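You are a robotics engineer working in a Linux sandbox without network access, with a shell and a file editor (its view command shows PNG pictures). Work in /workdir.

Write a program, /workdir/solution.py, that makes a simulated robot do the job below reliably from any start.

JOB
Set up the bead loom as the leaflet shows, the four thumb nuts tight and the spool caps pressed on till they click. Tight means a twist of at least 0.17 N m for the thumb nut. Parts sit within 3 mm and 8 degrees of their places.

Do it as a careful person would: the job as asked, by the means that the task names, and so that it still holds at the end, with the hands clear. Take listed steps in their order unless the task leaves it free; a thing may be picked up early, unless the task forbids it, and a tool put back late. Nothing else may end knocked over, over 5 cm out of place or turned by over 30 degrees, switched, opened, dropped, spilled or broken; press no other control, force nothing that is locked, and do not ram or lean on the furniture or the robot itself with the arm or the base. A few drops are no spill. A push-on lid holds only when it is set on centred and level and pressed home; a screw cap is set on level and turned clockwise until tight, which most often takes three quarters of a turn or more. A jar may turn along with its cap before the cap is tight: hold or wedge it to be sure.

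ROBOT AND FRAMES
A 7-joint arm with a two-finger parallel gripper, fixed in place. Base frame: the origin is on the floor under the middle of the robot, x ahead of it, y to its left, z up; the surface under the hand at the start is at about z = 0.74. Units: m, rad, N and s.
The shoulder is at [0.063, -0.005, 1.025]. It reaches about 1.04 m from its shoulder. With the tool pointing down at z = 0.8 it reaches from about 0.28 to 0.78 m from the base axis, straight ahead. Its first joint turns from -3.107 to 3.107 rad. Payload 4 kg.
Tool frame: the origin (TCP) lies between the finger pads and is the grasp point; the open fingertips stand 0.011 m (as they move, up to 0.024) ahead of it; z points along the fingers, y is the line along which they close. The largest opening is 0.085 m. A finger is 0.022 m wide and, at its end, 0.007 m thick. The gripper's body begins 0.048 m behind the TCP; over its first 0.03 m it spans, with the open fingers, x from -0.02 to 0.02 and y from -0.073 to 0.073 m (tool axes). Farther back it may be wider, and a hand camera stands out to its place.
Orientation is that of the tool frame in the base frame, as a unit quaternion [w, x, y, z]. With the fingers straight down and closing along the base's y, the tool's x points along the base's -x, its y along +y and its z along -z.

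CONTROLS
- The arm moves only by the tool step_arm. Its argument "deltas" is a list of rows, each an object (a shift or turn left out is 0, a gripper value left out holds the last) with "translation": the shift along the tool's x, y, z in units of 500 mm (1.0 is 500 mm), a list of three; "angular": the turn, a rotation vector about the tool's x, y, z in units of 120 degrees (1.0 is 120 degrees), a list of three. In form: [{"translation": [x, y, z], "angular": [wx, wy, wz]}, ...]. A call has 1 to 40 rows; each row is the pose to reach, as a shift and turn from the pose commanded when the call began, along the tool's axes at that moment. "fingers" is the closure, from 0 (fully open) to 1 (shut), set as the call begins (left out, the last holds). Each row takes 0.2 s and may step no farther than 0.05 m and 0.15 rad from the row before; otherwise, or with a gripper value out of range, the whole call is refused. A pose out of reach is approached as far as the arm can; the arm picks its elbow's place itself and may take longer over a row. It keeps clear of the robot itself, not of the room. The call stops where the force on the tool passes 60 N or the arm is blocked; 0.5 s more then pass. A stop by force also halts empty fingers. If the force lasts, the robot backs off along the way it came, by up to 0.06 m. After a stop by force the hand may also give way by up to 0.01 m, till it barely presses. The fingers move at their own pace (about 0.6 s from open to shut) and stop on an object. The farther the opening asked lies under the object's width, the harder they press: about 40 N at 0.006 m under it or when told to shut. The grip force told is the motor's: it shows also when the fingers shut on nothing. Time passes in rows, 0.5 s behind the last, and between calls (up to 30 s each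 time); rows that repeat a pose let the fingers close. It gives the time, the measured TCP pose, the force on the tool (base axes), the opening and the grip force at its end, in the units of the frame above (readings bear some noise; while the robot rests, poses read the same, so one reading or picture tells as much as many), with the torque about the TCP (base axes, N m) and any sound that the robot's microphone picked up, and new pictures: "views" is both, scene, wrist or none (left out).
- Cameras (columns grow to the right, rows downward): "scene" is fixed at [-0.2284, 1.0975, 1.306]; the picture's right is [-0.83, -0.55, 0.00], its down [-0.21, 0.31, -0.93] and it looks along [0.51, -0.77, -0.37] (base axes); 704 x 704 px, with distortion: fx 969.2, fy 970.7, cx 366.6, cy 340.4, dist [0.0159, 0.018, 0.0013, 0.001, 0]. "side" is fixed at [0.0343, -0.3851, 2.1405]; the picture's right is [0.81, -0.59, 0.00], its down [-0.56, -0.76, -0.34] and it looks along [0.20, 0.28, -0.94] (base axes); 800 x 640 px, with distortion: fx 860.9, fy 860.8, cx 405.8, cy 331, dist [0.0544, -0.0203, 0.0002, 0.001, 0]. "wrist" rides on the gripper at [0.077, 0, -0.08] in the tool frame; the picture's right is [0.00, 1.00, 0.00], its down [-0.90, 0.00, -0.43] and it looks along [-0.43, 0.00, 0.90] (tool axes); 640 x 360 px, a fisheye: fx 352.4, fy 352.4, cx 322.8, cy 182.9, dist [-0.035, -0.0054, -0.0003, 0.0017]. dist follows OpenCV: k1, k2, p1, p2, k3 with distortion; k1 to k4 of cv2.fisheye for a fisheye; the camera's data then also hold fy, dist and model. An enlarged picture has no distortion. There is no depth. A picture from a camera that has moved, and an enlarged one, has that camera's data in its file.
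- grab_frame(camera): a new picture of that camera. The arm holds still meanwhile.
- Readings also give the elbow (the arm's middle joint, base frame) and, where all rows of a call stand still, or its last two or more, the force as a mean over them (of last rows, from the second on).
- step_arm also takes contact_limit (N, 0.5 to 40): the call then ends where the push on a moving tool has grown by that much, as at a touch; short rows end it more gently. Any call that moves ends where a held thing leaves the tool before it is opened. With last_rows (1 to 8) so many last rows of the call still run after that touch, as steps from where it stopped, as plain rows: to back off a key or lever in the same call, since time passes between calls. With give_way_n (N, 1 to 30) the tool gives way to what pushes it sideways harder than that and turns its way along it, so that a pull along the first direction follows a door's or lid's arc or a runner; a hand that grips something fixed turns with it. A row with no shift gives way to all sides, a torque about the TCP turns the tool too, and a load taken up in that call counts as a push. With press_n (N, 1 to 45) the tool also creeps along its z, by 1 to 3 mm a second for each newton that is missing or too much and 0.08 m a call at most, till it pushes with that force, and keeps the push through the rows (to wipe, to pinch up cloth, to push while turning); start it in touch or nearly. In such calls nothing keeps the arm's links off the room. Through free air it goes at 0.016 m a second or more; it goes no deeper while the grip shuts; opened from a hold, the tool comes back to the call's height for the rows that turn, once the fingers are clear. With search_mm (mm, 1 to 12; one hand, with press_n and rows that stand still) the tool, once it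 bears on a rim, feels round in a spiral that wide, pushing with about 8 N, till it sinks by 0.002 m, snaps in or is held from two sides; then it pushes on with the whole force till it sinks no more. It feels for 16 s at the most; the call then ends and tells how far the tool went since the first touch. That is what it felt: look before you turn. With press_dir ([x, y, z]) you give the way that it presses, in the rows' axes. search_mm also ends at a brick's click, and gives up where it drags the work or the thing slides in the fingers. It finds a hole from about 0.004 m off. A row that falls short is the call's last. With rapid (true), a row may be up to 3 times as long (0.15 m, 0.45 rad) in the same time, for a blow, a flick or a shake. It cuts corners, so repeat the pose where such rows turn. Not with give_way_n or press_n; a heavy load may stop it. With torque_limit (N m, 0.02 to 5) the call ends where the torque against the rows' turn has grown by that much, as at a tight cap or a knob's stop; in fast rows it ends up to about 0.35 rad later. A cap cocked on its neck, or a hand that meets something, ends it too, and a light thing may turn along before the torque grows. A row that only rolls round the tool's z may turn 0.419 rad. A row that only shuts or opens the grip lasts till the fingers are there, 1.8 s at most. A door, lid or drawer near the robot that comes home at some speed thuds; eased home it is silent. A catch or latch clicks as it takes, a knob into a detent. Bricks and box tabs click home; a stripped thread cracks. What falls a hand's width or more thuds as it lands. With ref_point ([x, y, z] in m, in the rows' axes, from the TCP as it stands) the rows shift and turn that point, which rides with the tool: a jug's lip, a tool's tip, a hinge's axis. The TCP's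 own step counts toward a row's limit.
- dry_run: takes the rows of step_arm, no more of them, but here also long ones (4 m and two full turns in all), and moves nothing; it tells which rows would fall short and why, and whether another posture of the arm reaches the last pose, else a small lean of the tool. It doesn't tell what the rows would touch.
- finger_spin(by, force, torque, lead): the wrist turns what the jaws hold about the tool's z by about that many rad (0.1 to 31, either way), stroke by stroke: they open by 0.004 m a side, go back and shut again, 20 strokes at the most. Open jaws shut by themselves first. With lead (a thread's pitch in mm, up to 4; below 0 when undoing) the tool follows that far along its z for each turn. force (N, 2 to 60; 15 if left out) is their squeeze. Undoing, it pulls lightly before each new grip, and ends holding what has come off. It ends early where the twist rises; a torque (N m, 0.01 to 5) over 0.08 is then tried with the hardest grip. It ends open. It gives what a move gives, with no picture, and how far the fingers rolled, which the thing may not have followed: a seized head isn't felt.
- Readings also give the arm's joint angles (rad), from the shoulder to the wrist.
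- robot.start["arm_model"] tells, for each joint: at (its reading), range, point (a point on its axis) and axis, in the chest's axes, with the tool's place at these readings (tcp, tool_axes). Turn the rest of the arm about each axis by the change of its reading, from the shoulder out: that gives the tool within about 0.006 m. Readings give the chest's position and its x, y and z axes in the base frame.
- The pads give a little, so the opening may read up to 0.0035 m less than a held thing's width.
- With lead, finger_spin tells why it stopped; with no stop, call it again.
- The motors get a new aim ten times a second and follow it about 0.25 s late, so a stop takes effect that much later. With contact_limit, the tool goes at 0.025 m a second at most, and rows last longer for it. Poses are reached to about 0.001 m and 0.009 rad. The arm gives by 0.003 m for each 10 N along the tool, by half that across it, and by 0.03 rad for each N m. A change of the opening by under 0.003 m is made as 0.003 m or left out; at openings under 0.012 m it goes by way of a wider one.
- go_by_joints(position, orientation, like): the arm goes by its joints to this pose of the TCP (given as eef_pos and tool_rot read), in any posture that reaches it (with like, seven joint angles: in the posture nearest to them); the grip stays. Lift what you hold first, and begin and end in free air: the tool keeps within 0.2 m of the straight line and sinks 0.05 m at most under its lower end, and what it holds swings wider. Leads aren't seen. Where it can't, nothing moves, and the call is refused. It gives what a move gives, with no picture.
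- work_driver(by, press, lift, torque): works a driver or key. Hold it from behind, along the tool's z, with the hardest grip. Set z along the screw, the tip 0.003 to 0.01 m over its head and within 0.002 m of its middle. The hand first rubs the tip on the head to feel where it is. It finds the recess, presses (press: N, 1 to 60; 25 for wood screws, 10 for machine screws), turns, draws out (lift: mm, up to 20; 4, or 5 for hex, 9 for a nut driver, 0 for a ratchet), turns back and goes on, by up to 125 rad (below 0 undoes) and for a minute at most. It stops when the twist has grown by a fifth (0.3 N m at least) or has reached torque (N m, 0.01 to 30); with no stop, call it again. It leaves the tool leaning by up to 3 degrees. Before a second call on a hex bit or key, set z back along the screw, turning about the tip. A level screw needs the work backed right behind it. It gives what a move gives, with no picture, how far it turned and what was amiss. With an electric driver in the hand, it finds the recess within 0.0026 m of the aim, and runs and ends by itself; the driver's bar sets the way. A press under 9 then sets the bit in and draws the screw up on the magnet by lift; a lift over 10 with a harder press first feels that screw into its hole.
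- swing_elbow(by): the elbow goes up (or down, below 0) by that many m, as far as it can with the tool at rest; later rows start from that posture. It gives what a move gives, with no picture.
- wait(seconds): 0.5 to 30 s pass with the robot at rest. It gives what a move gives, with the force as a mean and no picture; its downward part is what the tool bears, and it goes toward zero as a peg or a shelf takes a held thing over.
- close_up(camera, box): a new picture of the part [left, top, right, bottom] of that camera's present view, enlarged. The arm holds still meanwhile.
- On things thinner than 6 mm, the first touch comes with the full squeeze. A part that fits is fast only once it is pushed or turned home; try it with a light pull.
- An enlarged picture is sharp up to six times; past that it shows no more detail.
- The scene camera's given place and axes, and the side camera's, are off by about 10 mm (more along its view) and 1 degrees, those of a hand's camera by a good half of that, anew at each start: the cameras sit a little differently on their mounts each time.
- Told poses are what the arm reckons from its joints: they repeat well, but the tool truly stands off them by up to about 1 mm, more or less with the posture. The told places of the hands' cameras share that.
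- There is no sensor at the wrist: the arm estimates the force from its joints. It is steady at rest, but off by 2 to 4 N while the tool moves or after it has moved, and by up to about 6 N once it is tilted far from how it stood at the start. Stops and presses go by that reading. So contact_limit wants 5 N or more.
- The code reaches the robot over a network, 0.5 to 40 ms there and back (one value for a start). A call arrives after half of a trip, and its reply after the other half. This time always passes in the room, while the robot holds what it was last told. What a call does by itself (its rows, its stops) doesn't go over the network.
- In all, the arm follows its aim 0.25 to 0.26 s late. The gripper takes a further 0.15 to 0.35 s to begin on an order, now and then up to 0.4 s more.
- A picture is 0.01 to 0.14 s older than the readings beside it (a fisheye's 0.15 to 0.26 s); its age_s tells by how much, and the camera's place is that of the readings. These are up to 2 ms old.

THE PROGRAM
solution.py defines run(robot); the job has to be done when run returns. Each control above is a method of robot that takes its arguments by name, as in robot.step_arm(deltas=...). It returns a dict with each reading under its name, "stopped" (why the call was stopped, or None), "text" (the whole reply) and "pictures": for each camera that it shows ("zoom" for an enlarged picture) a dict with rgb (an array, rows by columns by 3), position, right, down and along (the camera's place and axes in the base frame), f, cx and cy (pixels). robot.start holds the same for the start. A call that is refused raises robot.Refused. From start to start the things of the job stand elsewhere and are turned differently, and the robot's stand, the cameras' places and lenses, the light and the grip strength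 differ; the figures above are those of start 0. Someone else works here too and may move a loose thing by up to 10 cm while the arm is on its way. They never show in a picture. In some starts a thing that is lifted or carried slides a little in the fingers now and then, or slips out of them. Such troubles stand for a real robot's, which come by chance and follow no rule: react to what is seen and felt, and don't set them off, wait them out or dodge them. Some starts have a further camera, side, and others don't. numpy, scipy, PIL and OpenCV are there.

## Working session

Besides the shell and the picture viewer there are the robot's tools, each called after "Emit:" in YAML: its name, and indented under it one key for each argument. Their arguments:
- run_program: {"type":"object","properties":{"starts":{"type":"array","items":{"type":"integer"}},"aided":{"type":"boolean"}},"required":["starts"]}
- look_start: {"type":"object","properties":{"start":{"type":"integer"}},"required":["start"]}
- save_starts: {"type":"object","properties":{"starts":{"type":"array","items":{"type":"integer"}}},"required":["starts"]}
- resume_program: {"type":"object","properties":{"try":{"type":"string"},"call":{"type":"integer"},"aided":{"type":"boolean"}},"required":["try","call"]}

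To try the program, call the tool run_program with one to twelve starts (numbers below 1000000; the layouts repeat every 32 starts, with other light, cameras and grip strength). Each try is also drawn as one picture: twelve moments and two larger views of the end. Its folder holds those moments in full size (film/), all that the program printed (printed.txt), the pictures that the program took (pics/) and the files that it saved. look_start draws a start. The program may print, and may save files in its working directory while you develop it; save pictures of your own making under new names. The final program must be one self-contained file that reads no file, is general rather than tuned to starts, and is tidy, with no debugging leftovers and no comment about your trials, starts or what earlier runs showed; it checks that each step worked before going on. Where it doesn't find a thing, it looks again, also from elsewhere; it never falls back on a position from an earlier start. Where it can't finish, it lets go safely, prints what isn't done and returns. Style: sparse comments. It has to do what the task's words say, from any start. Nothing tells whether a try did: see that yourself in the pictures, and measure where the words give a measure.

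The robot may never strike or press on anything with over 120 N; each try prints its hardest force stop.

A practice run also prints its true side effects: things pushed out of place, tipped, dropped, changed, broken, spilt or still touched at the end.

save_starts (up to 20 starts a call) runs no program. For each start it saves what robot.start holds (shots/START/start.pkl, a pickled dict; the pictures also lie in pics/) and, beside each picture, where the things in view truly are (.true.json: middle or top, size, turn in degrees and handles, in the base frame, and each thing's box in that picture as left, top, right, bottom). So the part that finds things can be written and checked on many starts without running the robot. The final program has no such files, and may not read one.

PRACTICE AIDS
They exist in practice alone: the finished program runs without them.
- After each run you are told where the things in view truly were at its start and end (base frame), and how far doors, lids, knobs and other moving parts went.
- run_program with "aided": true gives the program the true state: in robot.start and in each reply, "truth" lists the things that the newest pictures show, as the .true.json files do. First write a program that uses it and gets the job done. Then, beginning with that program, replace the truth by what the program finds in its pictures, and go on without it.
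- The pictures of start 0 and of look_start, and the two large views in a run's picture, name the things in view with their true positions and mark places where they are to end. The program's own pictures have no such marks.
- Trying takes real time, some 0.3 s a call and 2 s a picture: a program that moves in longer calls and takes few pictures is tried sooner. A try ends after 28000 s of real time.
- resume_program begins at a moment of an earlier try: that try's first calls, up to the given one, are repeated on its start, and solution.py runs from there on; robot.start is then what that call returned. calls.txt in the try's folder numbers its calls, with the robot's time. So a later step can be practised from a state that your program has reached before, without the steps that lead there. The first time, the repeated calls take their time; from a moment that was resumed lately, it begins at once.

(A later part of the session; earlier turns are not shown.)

```bash
cd /workdir && ls && wc -l src/*.py dev/*.py && cat build.sh && cat /tmp/x.py && df -h /workdir | tail -1
```

```text
build.sh
dev
pics
runs
shots
solution.py
src
start0
    93 src/10_geom.py
   151 src/20_shape.py
   149 src/25_models.py
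   193 src/30_view.py
   395 src/35_scene.py
   252 src/40_arm.py
    57 src/50_space.py
   294 src/55_plan.py
   439 src/60_job.py
    31 dev/base0.py
    69 dev/base1.py
    10 dev/dbg.py
    17 dev/hand.py
    55 dev/lib.py
    19 dev/m1.py
    30 dev/m2.py
    21 dev/m3.py
    21 dev/m4.py
    93 dev/pm.py
     6 dev/sub.py
    27 dev/t_plan.py
    25 dev/t_scene.py
    10 dev/tile.py
   101 dev/trace.py
    24 dev/x_near.py
    27 dev/x_survey.py
  2609 total
#!/bin/bash
# build.sh [extra dev files...] -> solution.py
cd /workdir
cat src/*.py "$@" > solution.py
python3 -c "import ast;ast.parse(open('solution.py').read())" && wc -l solution.py
def hook(job, turned, got, stroke):
    log('turned %.1f' % turned)
    if len(job.scene.fitted) == 8 and turned > 32: checkpoint(job)
    return got < stroke - .5 and turned > 30
Job.hook = hook
/dev/vda        252G  3.7G   78G   5% /
```

```bash
cd /workdir && cat src/60_job.py
```

```text
# ---------------------------------------------------------------- the job

SURVEY_HEIGHT = 1.10
SQUEEZE = 7 * MM
PITCH, THREAD = 1 * MM, 6.2 * 2 * np.pi
BALL = np.array(list(itertools.product((-1, 1), repeat=3))) * 0.75
SLIDES = list(itertools.product(np.arange(-9, 10, 3) * MM, np.arange(-8, 13, 4) * MM, np.arange(-24, 25, 8) * DEG))


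class Trouble(Exception):
    """Something isn't as expected, so the table has to be looked over again."""


class Job:
    def __init__(self, robot):
        self.arm = Arm(robot)
        self.random = np.random.default_rng(0)
        self.scene = self.held = None
        self.calibrated = False
        self.planners = {}

    # ------------------------------------------------------------ moving

    def planner(self, without=None):
        scene = self.scene
        key = b''.join(pose.round(3).tobytes() for _, pose in scene.solids(without=without))
        if key not in self.planners:
            self.planners = dict(list(self.planners.items())[-3:])
            self.planners[key] = Planner(self.arm.kinematics, scene, self.random, without)
        return self.planners[key]

    def outline(self, opening=None):
        """Points of the hand and of what it holds."""
        points = [hand_points(width) for width in (self.arm.opening, opening) if width is not None]
        if self.held:
            rims = apply(self.held.pose, self.held.shape.rims)
            points.append(np.c_[rims, np.full(len(rims), MM)])
        return np.vstack(points)

    def grips(self, width):
        return -4 * MM < self.arm.opening - width < 2 * MM

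    def check_hold(self):
        if self.held and ('left the tool' in self.arm.reading['text'] or not self.grips(self.held.width)):
            self.arm.set_opening(self.held.width - SQUEEZE)
            if self.arm.opening < self.held.width - 4 * MM:
                name, self.held = self.held.kind.name, None
                raise Trouble(f'the {name} slipped out of the fingers')

    def try_going(self, goal, opening=None):
        arm = self.arm
        if abs(arm.joints[2]) > 0.6:
            arm.call('swing_elbow', by=0.3)
        rows = self.planner().route(arm, goal, self.outline(opening))
        if rows is None:
            return False
        arrived = arm.follow(rows, 2, **({} if opening is None else dict(fingers=closure(opening))))
        self.check_hold()
        if not arrived:
            raise Trouble('a move fell short')
        return True

    def go(self, goal, opening=None):
        if not self.try_going(goal, opening):
            raise Trouble('no free way')

    def feel_down(self, goal, limit=6):
        """Goes gently toward the goal. Tells how far above it the tool ends."""
        self.arm.line(goal, 0.005, contact_limit=limit)
        return self.arm.tool[2, 3] - goal[2, 3]

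    def back_off(self, by=0.05):
        self.arm.line(shifted(self.arm.aim, by * way_out(self.arm.aim)), 0.015)

    def let_go(self):
        """Opens the fingers and leaves the part where it is."""
        arm, held = self.arm, self.held
        arm.rest()
        thing = Thing(held.kind, arm.tool @ held.pose)
        arm.set_opening(min(arm.opening + RELEASE, FULL_OPENING))
        self.scene.loose.append(thing)
        self.held = None
        self.back_off()
        return thing

    # ------------------------------------------------------------ looking

    def sweep(self, shift):
        arm, views = self.arm, []
        for yaw, azimuths in ((90, np.linspace(62, -40, 6)), (-90, np.linspace(-62, 40, 6))):
            for azimuth in azimuths:
                goal = arm.kinematics.pose_at([0.52 + shift, azimuth * DEG, SURVEY_HEIGHT, 0, 0, yaw * DEG])
                if not views and self.scene:
                    self.go(goal, FULL_OPENING)
                elif not views:
                    arm.line(shifted(arm.aim, (SURVEY_HEIGHT - arm.aim[2, 3]) * EZ), fingers=0.0)
                arm.follow(arm.kinematics.rows_between(*arm.ends(goal)), 2)
                views += [arm.close_up(box) for box in ([70, 0, 330, 260], [316, 0, 576, 260])]
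        return views

    def circle_bed(self):
        arm, views = self.arm, []
        middle = self.scene.bed[:3, 3] + 0.03 * EZ
        for yaw, slant in ((-2.7, 35), (-1.5, 5), (-1.5, 38), (0.0, 0), (1.5, 38), (2.7, 5)):
            for distance in (0.36, 0.42):
                goal = arm.viewpoint(middle, distance, np.arctan2(middle[1], middle[0]) + yaw, slant * DEG)
                clear = self.planner().space.room(goal[None], self.outline(), 0.04)[0] > 0.04
                if clear and arm.kinematics.postures(goal)[1] > 0.03 and self.try_going(goal):
                    views += [arm.close_up(box) for box in ([90, 0, 340, 250], [306, 0, 556, 250])]
                    break
        return views

    def survey(self, shift=0.0):
        """Looks the whole table over."""
        wide = self.sweep(shift)
        scene, before = Scene(wide), self.scene
        scene.find_table(wide)
        rough = scene.find_bed(wide)
        if self.calibrated:
            scene.bed, scene.fitted = before.bed, before.fitted
            poses = [before.bed] + [rough @ half for half in spins([0, np.pi]) if rough is not None]
            scene.follow_bed(poses, wide, [10, 10, 7, 5, 4, 3, 2, 1.5, 1])
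        elif rough is None:
            raise Trouble('the bed is not in sight')
        else:
            scene.bed = rough
        scene.find_leaflet(wide)
        self.scene, self.planners = scene, {}
        views = wide + self.circle_bed()
        if self.calibrated:
            self.track_bed(views)
        elif not scene.settle_bed(scene.bed, views):
            raise Trouble('the bed is not clear to see')
        self.calibrated = True
        scene.find_table(wide)
        scene.find_leaflet(wide)
        scene.find_mats(wide)
        scene.find_clutter(wide)
        self.find_seated(views)
        scene.find_parts(views)
        scene.find_clutter(wide)
        self.planners = {}

    def find_seated(self, views):
        """Looks for parts that sit in seats which aren't yet known to be taken."""
        scene, kind = self.scene, self.next_kind()
        scene.read(views, scene.things)
        for seat in self.open_seats(kind) if kind else []:
            thing = scene.confirm(kind, [shifted(scene.bed @ seat, rise * MM * EZ) for rise in (0, 2.5, 5)], views, scene.solids())
            if thing:
                scene.loose.append(thing)

    def views_around(self, thing):
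        """Close pictures of a thing from two sides."""
        views, others = [], self.scene.solids(thing.place, thing)
        marks = thing.place + 0.5 * thing.shape.radius * BALL * [1, 1, 0.3]
        for _ in range(2):
            vantages = self.planner().vantages(self.arm, thing.place, views, self.outline())
            for tool, eye in itertools.islice(vantages, 200):
                hidden = np.any([shape.hides(apply(inv(pose), eye), apply(inv(pose), marks), 0) for shape, pose in others], 0)
                if hidden.mean() < 0.3 and self.try_going(tool):
                    views.append(self.arm.look(thing.place + (thing.shape.radius + 22 * MM) * BALL))
                    break
        self.scene.read(views, [other for other in self.scene.things if other is not thing])
        return views

    def inspect(self, thing):
        """Finds a loose thing anew from close by."""
        scene, views = self.scene, self.views_around(thing)
        others, found = scene.solids(thing.place, thing), None
        if scene.on_bed(thing.place):
            found = scene.confirm(thing.kind, [thing.pose], views, others)
        found = (found or scene.recognise(thing.kind, thing.place, views, others, thing.pose)
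                 or best_of(scene.candidates(thing.kind, views, thing)))
        if found is None:
            raise Trouble(f'the {thing.kind.name} is not where it was')
        thing.pose, thing.support = found.pose, found.support
        if scene.on_bed(thing.place):
            self.track_bed(views)

    def see_held(self):
        """Finds how the part lies between the fingers, where it may have slid."""
        held, shape = self.held, self.held.shape
        self.arm.rest()
        self.check_hold()
        view = self.arm.look(apply(self.arm.tool @ held.pose, shape.rims * (1 + 8 * MM / shape.radius)))
        tool, others = view.tool, self.scene.solids(view.tool[:3, 3])
        firm = looseness(np.array([2, 0.3, 1]) * MM, [0.008, 0.06, 0.008], tool[:3, :3])

        def fitted(pose, reaches):
            pose = fit(shape, pose, [view], reaches, firm, others)
            return edge_support(shape, pose, [view], others)[0], pose

        found = [fitted(tool @ held.pose, [1.5, 1, 0.7, 0.5, 0.35, 0.3])]
        if found[0][0] < 0.72:
            pad = frame(0.015 * EZ)
            rough = [fitted(tool @ pad @ frame([x, 0, z], turn(EY * pitch)) @ inv(pad) @ held.pose, [2, 1.3, 0.8]) for x, z, pitch in SLIDES]
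            for _, pose in sorted(rough, key=lambda pair: -pair[0])[:5]:
                support, pose = fitted(pose, [1, 0.7, 0.5, 0.35, 0.3])
                found.append((support - 0.04, pose))
        held.support, pose = max(found, key=lambda pair: pair[0])
        if held.support < 0.42:
            raise Trouble(f'the {held.kind.name} is not clear to see in the fingers')
        held.pose = inv(tool) @ pose

    def track_bed(self, views):
        if not self.scene.follow_bed([self.scene.bed], views, [3, 2, 1.5, 1, 0.6, 0.4, 0.3]):
            raise Trouble('the bed is not where it was')

    # ------------------------------------------------------------ handling

    def pick(self, thing, grasp):
        arm, scene, shape = self.arm, self.scene, thing.shape
        way = way_out(grasp.pose @ grasp.hold)
        self.go(shifted(grasp.pose @ grasp.hold, 0.05 * way), grasp.opening)
        view = arm.look(thing.place + (shape.radius + 12 * MM) * BALL)
        others = scene.solids(thing.place, thing)
        pose = fit(shape, grasp.pose, [view], [2, 1.5, 1, 0.7, 0.5], looseness([1.5 * MM, 1.5 * MM, 0.6 * MM], 0.01), others)
        if edge_support(shape, pose, [view], others)[0] < 0.6 * thing.support:
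            return False
        goal = pose @ grasp.hold
        arm.line(shifted(goal, 0.04 * way))
        if self.feel_down(goal) < 2.5 * MM:
            arm.set_opening(grasp.width - SQUEEZE)
            if self.grips(grasp.width):
                scene.loose.remove(thing)
                self.held = Held(thing.kind, inv(grasp.hold), grasp.width)
                self.held.pose[::2, 3] = (inv(arm.tool) @ pose)[::2, 3]
                rods = TABLE + (ROD_TOP + 10) * MM - apply(pose, shape.rims)[:, 2].min()
                self.back_off(max(0.05, rods * scene.on_bed(thing.place)))
                return True
            arm.set_opening(grasp.opening)
        self.back_off()
        return False

    def set_down(self):
        """Sets the held part down in a free place, as near to upright as it can get."""
        arm, held = self.arm, self.held
        thing, hold = Thing(held.kind, arm.tool @ held.pose), inv(held.pose)
        worth, *landing = self.planner().landings(thing, hold[None], held.width)[0]
        if not np.isfinite(worth):
            landing = 0.0, self.outline()[:, 2].max(), 0
        goal = self.planner().spot(thing, hold, held.width, *landing)
        if goal is None:
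            raise Trouble('there is no free place')
        self.go(shifted(goal, 0.03 * EZ))
        arm.rest()
        self.feel_down(goal)
        self.let_go()

    def line_up(self, seats):
        """Brings the held part over the best of the seats. Gives its pose there, in the bed's frame."""
        arm, held, handling = self.arm, self.held, HANDLING[self.held.kind]
        _, _, target = self.planner().seating(held.kind, seats, inv(held.pose))
        if target is None:
            raise Trouble('no seat is in reach')
        mouth = shifted(self.scene.bed @ target @ inv(held.pose), handling.travel * EZ)
        for rise in np.arange(0.02, 0.12, 0.01):
            stops = np.array([shifted(mouth, rise * EZ + side * mouth[:3, 1]) for side in (0.025, 0, -0.025)])
            if (self.planner().space.room(stops, self.outline(), 0.012) > 0.006).all():
                break
        sides = sorted(stops[::2], key=lambda stop: norm(stop[:3, 3] - arm.tool[:3, 3]))
        around = self.scene.bed[:3, 3] * EZ + mouth[:3, 3] * [1, 1, 0] + [0.1, 0.1, 0.06] * BALL + 0.06 * EZ
        self.go(sides[0])
        views = [arm.look(around, [(held.shape, held.pose)])]
        arm.line(sides[1], settle=2)
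        views.append(arm.look(around, [(held.shape, held.pose)]))
        self.see_held()
        self.track_bed(views)
        _, _, target = self.planner().seating(held.kind, [target], inv(held.pose))
        if target is None:
            raise Trouble(f'the {held.kind.name} has slid too far in the fingers')
        mouth = shifted(self.scene.bed @ target @ inv(held.pose), handling.travel * EZ)
        arm.line(shifted(mouth, rise * EZ))
        self.feel_down(shifted(mouth, 4 * MM * EZ))
        arm.place_exactly(shifted(mouth, 4 * MM * EZ))
        return target

    def jiggle(self, pivot, radius):
        """Works the held part to and fro under a light push."""
        arm = self.arm
        start, lever = arm.aim, frame(pivot)
        phases = np.linspace(0, 4 * np.pi, 21)
        circles = [lever @ frame([size * np.cos(phase), size * np.sin(phase), -2.5 * MM], turn(EZ * 2 * DEG * np.sin(1.5 * phase)))
                   for phase, size in zip(phases, radius * np.sin(phases / 4) ** 2)]
        arm.follow([circle @ inv(lever) @ start for circle in circles], 1)

    def slide_home(self, target):
        """Lowers the held part into its seat. True if it got there."""
        arm, held, handling = self.arm, self.held, HANDLING[self.held.kind]
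        home, above = shifted(self.scene.bed @ target, handling.proud * EZ), arm.aim
        left = (above @ held.pose)[2, 3] - home[2, 3]
        for _ in range(4):
            way = [left]
            while way[-1] > -1.5 * MM:
                careful = way[-1] < 7 * MM or way[-1] > handling.travel - handling.proud - 3 * MM
                way.append(way[-1] - (1.5 * MM if careful else 5 * MM))
            start = frame([*above[:2, 3], arm.aim[2, 3]], above[:3, :3])
            arm.follow([shifted(start, (z - left) * EZ) for z in way[1:] or way], contact_limit=8)
            self.see_held()
            before, left = left, (arm.tool @ held.pose)[2, 3] - home[2, 3]
            at_mouth = left > handling.travel - handling.proud - 2 * MM
            if left < 2 * MM:
                return True
            if at_mouth and before - left < MM:
                return False
            self.jiggle(apply(home, [-10 * MM * (held.kind is CHEEK), 0, 0]), 2.5 * MM if at_mouth else 1.2 * MM)
            arm.rest()
            left = (arm.tool @ held.pose)[2, 3] - home[2, 3]
        return False

    def fit_held(self, seats):
        for _ in range(3):
            target = self.line_up(seats)
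            if self.slide_home(target):
                return self.inspect(self.let_go())
            self.lift_clear()
        raise Trouble(f'the {self.held.kind.name} does not go in')

    def lift_clear(self):
        """Lifts the hand, and what it holds, above the rods."""
        arm = self.arm
        lowest = apply(arm.tool, self.outline()[:, :3])[:, 2].min()
        arm.line(shifted(arm.aim, max(TABLE + (ROD_TOP + 15) * MM - lowest, 0.01) * EZ), 0.015)

    # ------------------------------------------------------------ securing

    def tighten(self, nut, seat):
        """Runs the nut down its rod, stroke by stroke, and turns it tight."""
        arm, handling = self.arm, HANDLING[NUT]
        opening, lowest = handling.width + 10 * MM, (self.scene.bed @ seat @ handling.grasp)[2, 3]
        tools, free = self.planner(nut).uprights(np.r_[nut.place[:2], lowest], opening)
        first, last = longest_run(free, 30)
        start, stroke = tools[first], 0.1 * (last - first)
        if stroke < 0.5:
            raise Trouble('there is no room to turn the nut')
        height = np.clip(nut.place[2] - (self.scene.bed @ seat)[2, 3], 0, handling.proud)
        self.go(shifted(start, 0.03 * EZ), opening)
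        arm.rest()
        self.feel_down(shifted(start, height * EZ))
        turned = 0.0
        while turned < THREAD:
            arm.rest()
            arm.line(shifted(start, max(height - turned * PITCH / (2 * np.pi), 0) * EZ), settle=1)
            arm.set_opening(0.0)
            got = arm.roll(stroke, PITCH * stroke / (2 * np.pi), torque_limit=0.3)
            arm.set_opening(opening)
            arm.roll(-got)
            turned += got
            if self.hook(turned, got, stroke): break
        self.back_off()

    def press(self, cap, seat):
        """Presses the cap down with the shut fingertips till it clicks."""
        arm = self.arm
        top = cap.place + (cap.shape.high[2] + finger_tip(0.0)) * EZ
        tools, free = self.planner(cap).uprights(top - HANDLING[CAP].proud * EZ, 0.0)
        if not free.any():
            raise Trouble('there is no room to press the cap')
        goal = shifted(tools[longest_run(free, 0)[0]], HANDLING[CAP].proud * EZ)
        self.go(shifted(goal, 0.02 * EZ), 0.0)
        arm.place_exactly(shifted(goal, 0.006 * EZ))
        self.feel_down(shifted(goal, -2 * MM * EZ))
        clicks = arm.clicks
        for force in (15, 25, 35, 45):
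            arm.call('step_arm', deltas=[{}] * 10, press_n=force)
            if arm.clicks > clicks:
                break
        self.back_off(0.07)
        arm.rest()

    # ------------------------------------------------------------ the order of things

    def open_seats(self, kind):
        taken = [pose[:3, 3] for other, pose in self.scene.fitted if other is kind]
        return [seat for seat in HANDLING[kind].seats if all(norm(seat[:3, 3] - place) > 0.02 for place in taken)]

    def next_kind(self):
        return next((kind for kind in HANDLING if self.open_seats(kind)), None)

    def sits_in(self, thing, seat):
        handling = HANDLING[thing.kind]
        off = inv(self.scene.bed) @ thing.pose
        shift = off[:3, 3] - seat[:3, 3]
        shift[2] -= np.clip(shift[2], 0, handling.proud)
        alike = np.einsum('kij,ij->k', (seat @ handling.alike)[:, :3, :3], off[:3, :3]).max()
        return norm(shift) < 2.3 * MM and alike > 1 + 2 * np.cos(6 * DEG)

    def best_grasp(self, things, seats):
        for plan in (lambda thing: self.planner(thing).fitting_grasp(thing, seats), lambda thing: self.planner(thing).moving_grasp(thing)):
            options = [(thing, grasp) for thing in things for grasp in [plan(thing)] if grasp]
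            if options:
                return max(options, key=lambda option: option[1].worth)
        return None, None

    def advance(self, kind):
        """Brings one part of that kind a step nearer to being fitted."""
        scene, seats = self.scene, self.open_seats(kind)
        things = [thing for thing in scene.loose if thing.kind is kind]
        for thing, seat in itertools.product(things, seats):
            if self.sits_in(thing, seat):
                if HANDLING[kind].proud:
                    (self.tighten if kind is NUT else self.press)(thing, seat)
                scene.loose.remove(thing)
                scene.fitted.append((kind, seat))
                return
        if not things:
            raise Trouble(f'no {kind.name} is in sight')
        thing = self.best_grasp(things, seats)[0] or things[0]
        self.inspect(thing)
        grasp = self.best_grasp([thing], seats)[1]
        if grasp is None:
            raise Trouble(f'the {kind.name} cannot be grasped')
        if self.pick(thing, grasp):
            if grasp.down is None:
                self.fit_held(seats)
            else:
                self.see_held()
                self.set_down()

    def hook(self, *a): return False

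    def work(self):
        self.survey()
        while self.next_kind():
            self.advance(self.next_kind())


def longest_run(free, most):
    """The ends of the longest run of free places, cut down to that length, and as near to the middle as can be."""
    runs = [(first, last) for first in range(len(free)) for last in range(first, min(first + most + 1, len(free)))
            if free[first:last + 1].all()]
    return max(runs, key=lambda run: (run[1] - run[0], -abs(sum(run) + 1 - len(free))), default=(0, 0))


def run(robot):
    Job(robot).work()
```

```bash
cd /workdir && cat src/10_geom.py src/20_shape.py src/25_models.py
```

```text
"""Sets up the bead loom: finds the parts with the hand camera, stands them up where needed and fits them."""
import copy
import itertools

import cv2
import numpy as np
from scipy import ndimage
from scipy.spatial.transform import Rotation

MM = 1e-3
DEG = np.pi / 180
EX, EY, EZ = np.eye(3)


# ---------------------------------------------------------------- geometry

def turn(vector):
    return cv2.Rodrigues(np.asarray(vector, float))[0]


def turn_of(rot):
    return Rotation.from_matrix(rot).as_rotvec()


def frame(place=(0, 0, 0), rot=None):
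    pose = np.eye(4)
    pose[:3, 3] = place
    if rot is not None:
        pose[:3, :3] = rot
    return pose


def inv(pose):
    return frame(-pose[:3, :3].T @ pose[:3, 3], pose[:3, :3].T)


def apply(pose, points):
    return np.asarray(points) @ pose[:3, :3].T + pose[:3, 3]


def shifted(pose, shift):
    return frame(pose[:3, 3] + shift, pose[:3, :3])


def nudged(pose, twist):
    return frame(pose[:3, 3] + twist[:3], turn(twist[3:]) @ pose[:3, :3])


def twist_between(start, end):
    return np.r_[end[:3, 3] - start[:3, 3], turn_of(end[:3, :3] @ start[:3, :3].T)]


def dot(a, b):
    return np.einsum('...i,...i->...', a, b)


def norm(v):
    return np.sqrt(dot(v, v))


def unit(v):
    return v / np.maximum(norm(v), 1e-12)[..., None]


def angle(a, b):
    return np.arccos(np.clip(unit(np.asarray(a, float)) @ unit(np.asarray(b, float)), -1, 1))


def wrap(a):
    return (a + np.pi) % (2 * np.pi) - np.pi


def swing(a, b):
    """The shortest turn that takes direction a to direction b."""
    axis = np.cross(a, b)
    if norm(axis) < 1e-9:
        axis = np.cross(a, EX if abs(a[0]) < 0.9 else EY)
    return turn(unit(axis) * angle(a, b))


def spread(low, high, step):
    """Middles of equal pieces of about that length."""
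    count = max(1, int(round(abs(high - low) / step)))
    return low + (high - low) * (np.arange(count) + 0.5) / count


def span(low, high, step):
    return np.linspace(low, high, max(2, int(np.ceil(abs(high - low) / step)) + 1))


def thinned(rows, count):
    """That many of the rows, evenly spread."""
    return rows[np.argsort(np.arange(len(rows)) * 0.618034 % 1)[:count]]


# ---------------------------------------------------------------- models of the things

# Modes of each colour: lightness, red over green and green over blue (logs, against the table), then their spreads.
TINTS = {
    'plain': [(-0.1, 0.0, 0.0, 0.36, 0.03, 0.035), (0.2, 0.02, 0.03, 0.2, 0.03, 0.04), (-0.4, 0.04, 0.05, 0.25, 0.035, 0.04)],
    'wood': [(0.05, 0.185, 0.26, 0.2, 0.04, 0.06), (-0.5, 0.21, 0.28, 0.28, 0.05, 0.07), (0.3, 0.11, 0.25, 0.12, 0.05, 0.06)],
    'walnut': [(-0.4, 0.22, 0.11, 0.22, 0.07, 0.06), (-0.9, 0.2, 0.12, 0.24, 0.07, 0.07)],
    'brass': [(-0.38, 0.19, 0.57, 0.28, 0.05, 0.14), (0.3, 0.08, 0.45, 0.22, 0.09, 0.2), (0.9, 0.0, 0.0, 0.1, 0.1, 0.1)],
    'yellow': [(-0.2, 0.23, 0.92, 0.32, 0.06, 0.26)],
    'teal': [(-0.15, -0.6, -0.06, 0.35, 0.3, 0.06), (0.9, 0.0, 0.0, 0.1, 0.1, 0.1)],
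    'red': [(-0.2, 0.52, -0.06, 0.35, 0.25, 0.06), (-0.6, 1.05, 0.0, 0.4, 0.25, 0.12), (0.9, 0.0, 0.0, 0.1, 0.1, 0.1)],
    'cloth': [(-0.3, -0.48, -0.42, 0.4, 0.14, 0.12)],
    'black': [(-1.55, 0.03, -0.04, 0.28, 0.07, 0.11)],
    'pale': [(0.05, -0.02, -0.03, 0.42, 0.06, 0.07), (0.9, 0.0, 0.0, 0.1, 0.1, 0.1)],
    'any': []}
COLOURS = list(TINTS)


class Shape:
    """A rigid thing, given in mm: edge samples to fit, surface samples with a colour, and solids that hide."""

    def __init__(self, step, inner_weight=0.35):
        self.step, self.inner_weight = step, inner_weight
        self.edge_rows, self.face_rows, self.boxes, self.drums = [], [], [], []

    def add_edge(self, points, tangent, side_a, side_b, radius, weight):
        columns = [np.broadcast_to(c, points.shape) for c in (points * MM, tangent, side_a, side_b)]
        self.edge_rows.append(np.hstack(columns + [np.tile([radius * MM, weight], (len(points), 1))]))

    def add_face(self, points, normal, area, colour):
        extra = np.tile([area * MM ** 2, COLOURS.index(colour)], (len(points), 1))
        self.face_rows.append(np.hstack([points * MM, np.broadcast_to(normal, points.shape), extra]))

    def line(self, a, b, side_a, side_b, rounding=0.0, weight=1.0):
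        a, b = np.array(a, float), np.array(b, float)
        share = spread(0, 1, self.step / norm(b - a))[:, None]
        points = a + (b - a) * share - rounding * (np.array(side_a) + side_b)
        self.add_edge(points, unit(b - a), side_a, side_b, rounding, weight)

    def spokes(self, radius, step):
        theta = spread(0, 2 * np.pi, min(step / radius, 0.55))
        return np.stack([np.cos(theta), np.sin(theta), 0 * theta], 1)

    def ring(self, radius, z, side_a=(0, 1), side_b=(0, 1), at=(0, 0), weight=1.0):
        out = self.spokes(radius, self.step)
        sides = [out * r + EZ * h for r, h in (side_a, side_b)]
        self.add_edge(out * radius + [*at, z], np.cross(EZ, out), *sides, 0, weight)

    def lathe(self, profile, colours, at=(0, 0), weights=None):
        """A turned body from its profile of (radius, z), listed from the bottom up."""
        profile = np.array(profile, float)
        normals = unit(np.diff(profile, axis=0))[:, ::-1] * [1, -1]
        for k in range(1, len(profile) - 1):
            if weights is None or weights[k - 1]:
                self.ring(*profile[k], normals[k - 1], normals[k], at, 1.0 if weights is None else weights[k - 1])
        for (r0, z0), (r1, z1), normal, colour in zip(profile, profile[1:], normals, colours):
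            if r0 == r1 and z1 > z0:
                axis = np.array([[*at, z] for z in spread(z0, z1, self.step)])
                for side in (-1, 1):
                    self.add_edge(axis, EZ, 0 * EZ, 0 * EZ, side * r0, 1.0)
                self.drums.append(np.array([*at, r0, z0, z1]) * MM)
            length = np.hypot(r1 - r0, z1 - z0)
            shares = spread(0, 1, 1.5 * self.step / length)
            for share in shares:
                r, z = r0 + (r1 - r0) * share, z0 + (z1 - z0) * share
                out = self.spokes(r, 1.5 * self.step)
                area = 2 * np.pi * r * length / len(shares) / len(out)
                self.add_face(out * r + [*at, z], out * normal[0] + EZ * normal[1], area, colour)

    def block(self, low, high, colour, without=()):
        low, high = np.array(low, float), np.array(high, float)
        self.boxes.append(np.array([low, high]) * MM)
        for axis, side in itertools.product(range(3), (-1, 1)):
            if (axis, side) not in without:
                ticks = [spread(a, b, 1.5 * self.step) for a, b in zip(low, high)]
                ticks[axis] = [high[axis] if side > 0 else low[axis]]
                points = np.array(list(itertools.product(*ticks)))
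                area = np.prod(np.delete(high - low, axis)) / len(points)
                self.add_face(points, np.eye(3)[axis] * side, area, colour)

    def prism(self, outline, half, rounding):
        """The edges of an anticlockwise outline in (x, z) that is drawn out along y."""
        corners = np.array([[x, 0, z] for x, z in outline], float)
        normals = unit(np.cross(EY, np.roll(corners, -1, 0) - corners))
        for k, a in enumerate(corners):
            b = corners[(k + 1) % len(corners)]
            for side in (-EY, EY):
                self.line(a + side * half, b + side * half, normals[k], side, rounding)
            convex = np.cross(normals[k], normals[k - 1])[1] > 0
            self.line(a - EY * half, a + EY * half, normals[k - 1], normals[k], rounding * convex, 1.0 if convex else 0.3)

    def done(self):
        self.edge = np.vstack(self.edge_rows)
        self.face = np.vstack(self.face_rows)
        self.hulls = [np.array(list(itertools.product(*box.T))) for box in self.boxes]
        self.hulls += [np.vstack([self.spokes(1, 0.4) * r + [x, y, z] for z in heights]) for x, y, r, *heights in self.drums]
        every = np.vstack(self.hulls + [self.face[:, :3]])
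        self.low, self.high, self.radius = every.min(0), every.max(0), norm(every).max()
        rims = self.edge[self.edge[:, 6:9].any(1)]
        self.rims = thinned(rims[:, :3] + rims[:, 12:13] * (rims[:, 6:9] + rims[:, 9:12]), 160)
        self.patches = thinned(self.face, 400).copy()
        self.patches[:, 6] *= len(self.face) / len(self.patches)
        return self

    def holds(self, points, grow=0.0):
        inside = np.zeros(points.shape[:-1], bool)
        for low, high in self.boxes:
            inside |= ((points > low - grow) & (points < high + grow)).all(-1)
        for x, y, r, z0, z1 in self.drums:
            inside |= (norm(points[..., :2] - [x, y]) < r + grow) & (points[..., 2] > z0 - grow) & (points[..., 2] < z1 + grow)
        return inside

    def hides(self, eye, points, grow):
        """Which points lie behind the solids, as seen from the eye (all in the shape's frame)."""
        rays = np.ascontiguousarray((points - eye).T)
        rays[np.abs(rays) < 1e-9] = 1e-9
        hidden = np.zeros(len(points), bool)
        if self.boxes:
            low, high = np.array(self.boxes).swapaxes(0, 1) - eye
            a, b = (low - grow)[..., None] / rays, (high + grow)[..., None] / rays
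            near, far = np.minimum(a, b).max(1), np.maximum(a, b).min(1)
            hidden |= ((near < far) & (near < 1) & (far > 0)).any(0)
        if self.drums:
            x, y, r, z0, z1 = np.array(self.drums).T[..., None]
            x, y, flat = eye[0] - x, eye[1] - y, rays[0] ** 2 + rays[1] ** 2
            middle = -(rays[0] * x + rays[1] * y) / flat
            half = np.sqrt(np.maximum(middle ** 2 - (x ** 2 + y ** 2 - (r + grow) ** 2) / flat, 0))
            a, b, inset = (z0 - eye[2]) / rays[2], (z1 - eye[2]) / rays[2], -grow / np.abs(rays[2])
            near = np.maximum(middle - half, np.minimum(a, b) + inset)
            far = np.minimum(middle + half, np.maximum(a, b) - inset)
            hidden |= ((near < far) & (near < 1) & (far > 0)).any(0)
        return hidden

    def outline(self, eye):
        """The edge samples that show from the eye: points, tangents, weights and their numbers."""
        point, tangent, side_a, side_b = (self.edge[:, k:k + 3] for k in (0, 3, 6, 9))
        radius, weight = self.edge[:, 12], self.edge[:, 13]
        sight = unit(eye - point)
        shows_a, shows_b = dot(side_a, sight) > 0, dot(side_b, sight) > 0
        tube = ~side_a.any(1)
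        across, outward = unit(np.cross(tangent, sight)), unit(side_a + side_b)
        across *= np.where(tube, 1, np.sign(dot(across, outward)))[:, None]
        inner = shows_a & shows_b
        point = point + radius[:, None] * np.where(inner[:, None], outward, across)
        weight = np.where(inner & (radius > 0), self.inner_weight, 1) * weight
        keep = np.flatnonzero(tube | shows_a | shows_b)
        keep = keep[~self.hides(eye, point[keep], -0.45 * MM)]
        return point[keep], tangent[keep], weight[keep], keep


# The bed's frame: on the table under its middle, x along it, the wells at -y.
BED_TOP, SLOT_FLOOR, WELL_FLOOR, ROD_TOP, PIN_TOP = 23.0, 19.0, 19.0, 102.0, 64.5
RODS = [(x, y) for x in (-115, 115) for y in (-50, 50)]
PINS = [(-36, 42), (36, 42)]
WELLS = [(-36, -36), (36, -36)]
MAT_LENGTH, MAT_WIDTHS, MAT_TOP = 300.0, (200.0, 210.0), 9.0
LEAFLET_WIDTH, LEAFLET_LENGTH, LEAFLET_LEAN = 422.0, 320.0, 35 * DEG


def mirrored(half):
    return half + [(r, -z) for r, z in half[::-1]]


def bed_board(step, inner_weight):
    shape = Shape(step, inner_weight)
    shape.prism([(-170, 0), (170, 0), (170, BED_TOP), (-170, BED_TOP)], 75, 0.5)
    shape.block((-170, -75, 0), (170, 75, BED_TOP), 'wood')
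    return shape


def bed_shape():
    shape = bed_board(3.0, 0.35)
    for x, y in RODS:
        slot = [(np.sign(x) * u, np.sign(y) * v, BED_TOP)
                for u, v in ((98.3, 41.3), (151.6, 41.3), (151.6, 58.6), (98.3, 58.6))]
        for k in range(4):
            shape.line(slot[k], slot[(k + 1) % 4], EZ, EZ)
    for places, top in ((RODS, ROD_TOP), (PINS, PIN_TOP)):
        for at in places:
            shape.lathe([(2.92, BED_TOP), (2.92, top - 1.2), (2.0, top), (0, top)], ['any'] * 3, at, [0.5, 1])
    for at in WELLS:
        shape.ring(19.9, BED_TOP, at=at)
    return shape.done()


def mat_shape(width):
    shape = Shape(5.0)
    x, y = MAT_LENGTH / 2, width / 2
    shape.prism([(-x, 0), (x, 0), (x, MAT_TOP - 1), (-x, MAT_TOP - 1)], y, 1.0)
    felt = [(u * (x - 4.8), v * (y - 4.8), MAT_TOP - 0.5) for u, v in ((-1, -1), (1, -1), (1, 1), (-1, 1))]
    for k in range(4):
        shape.line(felt[k], felt[(k + 1) % 4], EZ, EZ)
    shape.block((-x, -y, 0), (x, y, MAT_TOP - 1), 'any')
    return shape.done()


def leaflet_shape():
    """The front board, standing on the y axis, before it is leant back."""
    shape = Shape(8.0)
    y = LEAFLET_WIDTH / 2
    shape.line((0, -y, 0), (0, y, 0), -EX, -EX)
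    for side in (-y, y):
        shape.line((0, side, 0), (0, side, 0.7 * LEAFLET_LENGTH), -EX, -EX)
    shape.block((0, -y, 0), (3, y, LEAFLET_LENGTH), 'any')
    shape.done().hulls = [np.array(list(itertools.product([0], span(-y - 4, y + 4, 30), span(-4, LEAFLET_LENGTH, 30)))) * MM]
    return shape


def cheek_shape():
    shape = Shape(1.6)
    shape.prism([(-26, -30), (26, -30), (26, 30), (16.6, 30), (16.6, 14), (7.4, 14), (7.4, 30), (-26, 30)], 8, 0.6)
    shape.block((-26, -8, -30), (7.4, 8, 30), 'walnut', [(0, 1)])
    shape.block((16.6, -8, -30), (26, 8, 30), 'walnut', [(0, -1)])
    shape.block((7.4, -8, -30), (16.6, 8, 14), 'walnut', [(0, -1), (0, 1)])
    shape.boxes.append(np.array([(-26, -8, -30), (26, 8, 14)]) * MM)
    shape.ring(3.65, 30, at=(-10, 0), weight=2.0)
    shape.ring(3.65, -30, (0, -1), (0, -1), at=(-10, 0))
    return shape.done()


def bridge_shape():
    shape = Shape(2.0)
    shape.prism([(-61, -6), (61, -6), (61, 6), (-61, 6)], 9, 0.3)
    shape.block((-61, -9, -6), (61, 9, 6), 'wood')
    top = shape.face_rows[-1]
    top[(np.abs(top[:, 0]) < 32 * MM) & (np.abs(top[:, 1]) < 4 * MM), 7] = COLOURS.index('any')
    shape.block((-31, -2.5, 6), (31, 2.5, 8.5), 'any')
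    for side in (-3.8, 3.8):
        shape.add_edge(spread(-31, 31, 2.0)[:, None] * EX + 6.2 * EZ, EX, 0 * EZ, 0 * EZ, side, 0.7)
    for x in (-50, 50):
        shape.ring(3.65, 6, at=(x, 0), weight=2.0)
        shape.ring(3.65, -6, (0, -1), (0, -1), at=(x, 0))
    return shape.done()


def roller_shape():
    shape = Shape(1.8)
    half = [(0, -60), (3, -60), (4, -59), (4, -40), (9, -40), (11, -38), (11, -31.9), (11, -30.1)]
    colours = ['pale', 'pale', 'pale', 'wood', 'wood', 'wood', 'any']
    weights = [0.5, 0, 0.5, 1, 0.2, 1, 1]
    shape.lathe(mirrored(half), colours + ['wood'] + colours[::-1], weights=weights + weights[::-1])
    return shape.done()


def nut_shape():
    shape = Shape(1.2)
    shape.lathe([(0, -7), (3.3, -7), (4.3, -8), (9, -8), (9, -2), (11.5, -2), (12.9, -1), (12.9, 7), (11.5, 8),
                 (4.3, 8), (3.3, 7), (0, 7)], ['any', 'any'] + ['brass'] * 7 + ['any', 'any'],
                weights=[1, 0.5, 1, 0.3, 0.3, 1, 1, 0.5, 0.5, 1])
    return shape.done()


def spool_shape(thread):
    shape = Shape(1.4)
    half = [(0, -15), (3.5, -15), (4.55, -16), (12.5, -16), (13, -15), (13, -13), (13.35, -12.9)]
    colours = ['any', 'wood', 'wood', 'wood', 'wood', 'any']
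    weights = [1, 0.5, 1, 0.2, 0, 1]
    shape.lathe(mirrored(half), colours + [thread] + colours[::-1], weights=weights + weights[::-1])
    return shape.done()


def cap_shape():
    shape = Shape(1.0)
    shape.lathe([(0, -6), (3, -6), (4.2, -7), (8, -7), (8, 4.3), (6, 7), (0, 7)], ['any'] + ['yellow'] * 5,
                weights=[1.5, 0.7, 1, 0.4, 1])
    return shape.done()


def tin_shape(beads):
    shape = Shape(1.6)
    shape.lathe([(0, -11), (18, -11), (19.1, -9.8), (19.1, 3.9), (19.1, 8.7), (19.1, 9.8), (18.05, 11), (16, 11),
                 (0, 11)], ['pale', 'pale', 'pale', beads, 'pale', 'pale', 'pale', beads],
                weights=[0.3, 0.5, 1, 1, 0.3, 1, 1.5])
    return shape.done()


def finger_tip(opening):
    """How far (m) the fingertips stand ahead of the TCP: the fingers swing on links as they close."""
    return np.sqrt(0.0575 ** 2 - (0.037 - (0.085 - opening) / 2) ** 2) - 0.033


def hand_shape(opening):
    shape = Shape(2.0)
    gap, tip = opening / 2 / MM, finger_tip(opening) / MM
    knuckle = 64 + 0.24 * gap
    for side in (-1, 1):
        for x, y0, y1, z0, z1 in ((11, gap, gap + 7, tip - 38, tip), (8, gap + 7, gap + 14, tip - 45, tip - 6),
                                  (14, gap, gap + 19, tip - 52, tip - 37), (14, gap + 14, gap + 33, tip - 62, tip - 42),
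                                  (19, 6, gap + 16, -84, tip - 42), (11, gap + 14, knuckle, -94, tip - 60)):
            low, high = sorted((side * y0, side * y1))
            shape.boxes.append(np.array([(-x, low, z0), (x, high, z1)]) * MM)
        inner, outer = side * gap, side * (gap + 7)
        shape.line((11, inner, tip), (11, outer, tip), EX, EZ)
        shape.line((11, inner, tip - 12), (11, inner, tip), EX, -side * EY)
        shape.line((11, outer, tip - 6), (11, outer, tip), EX, side * EY)
    shape.boxes += [np.array(box) * MM for box in (((-20, -42, -102), (20, 42, -48)),)]
    shape.add_face(np.zeros((1, 3)), EZ, 0, 'any')
    return shape.done()
```

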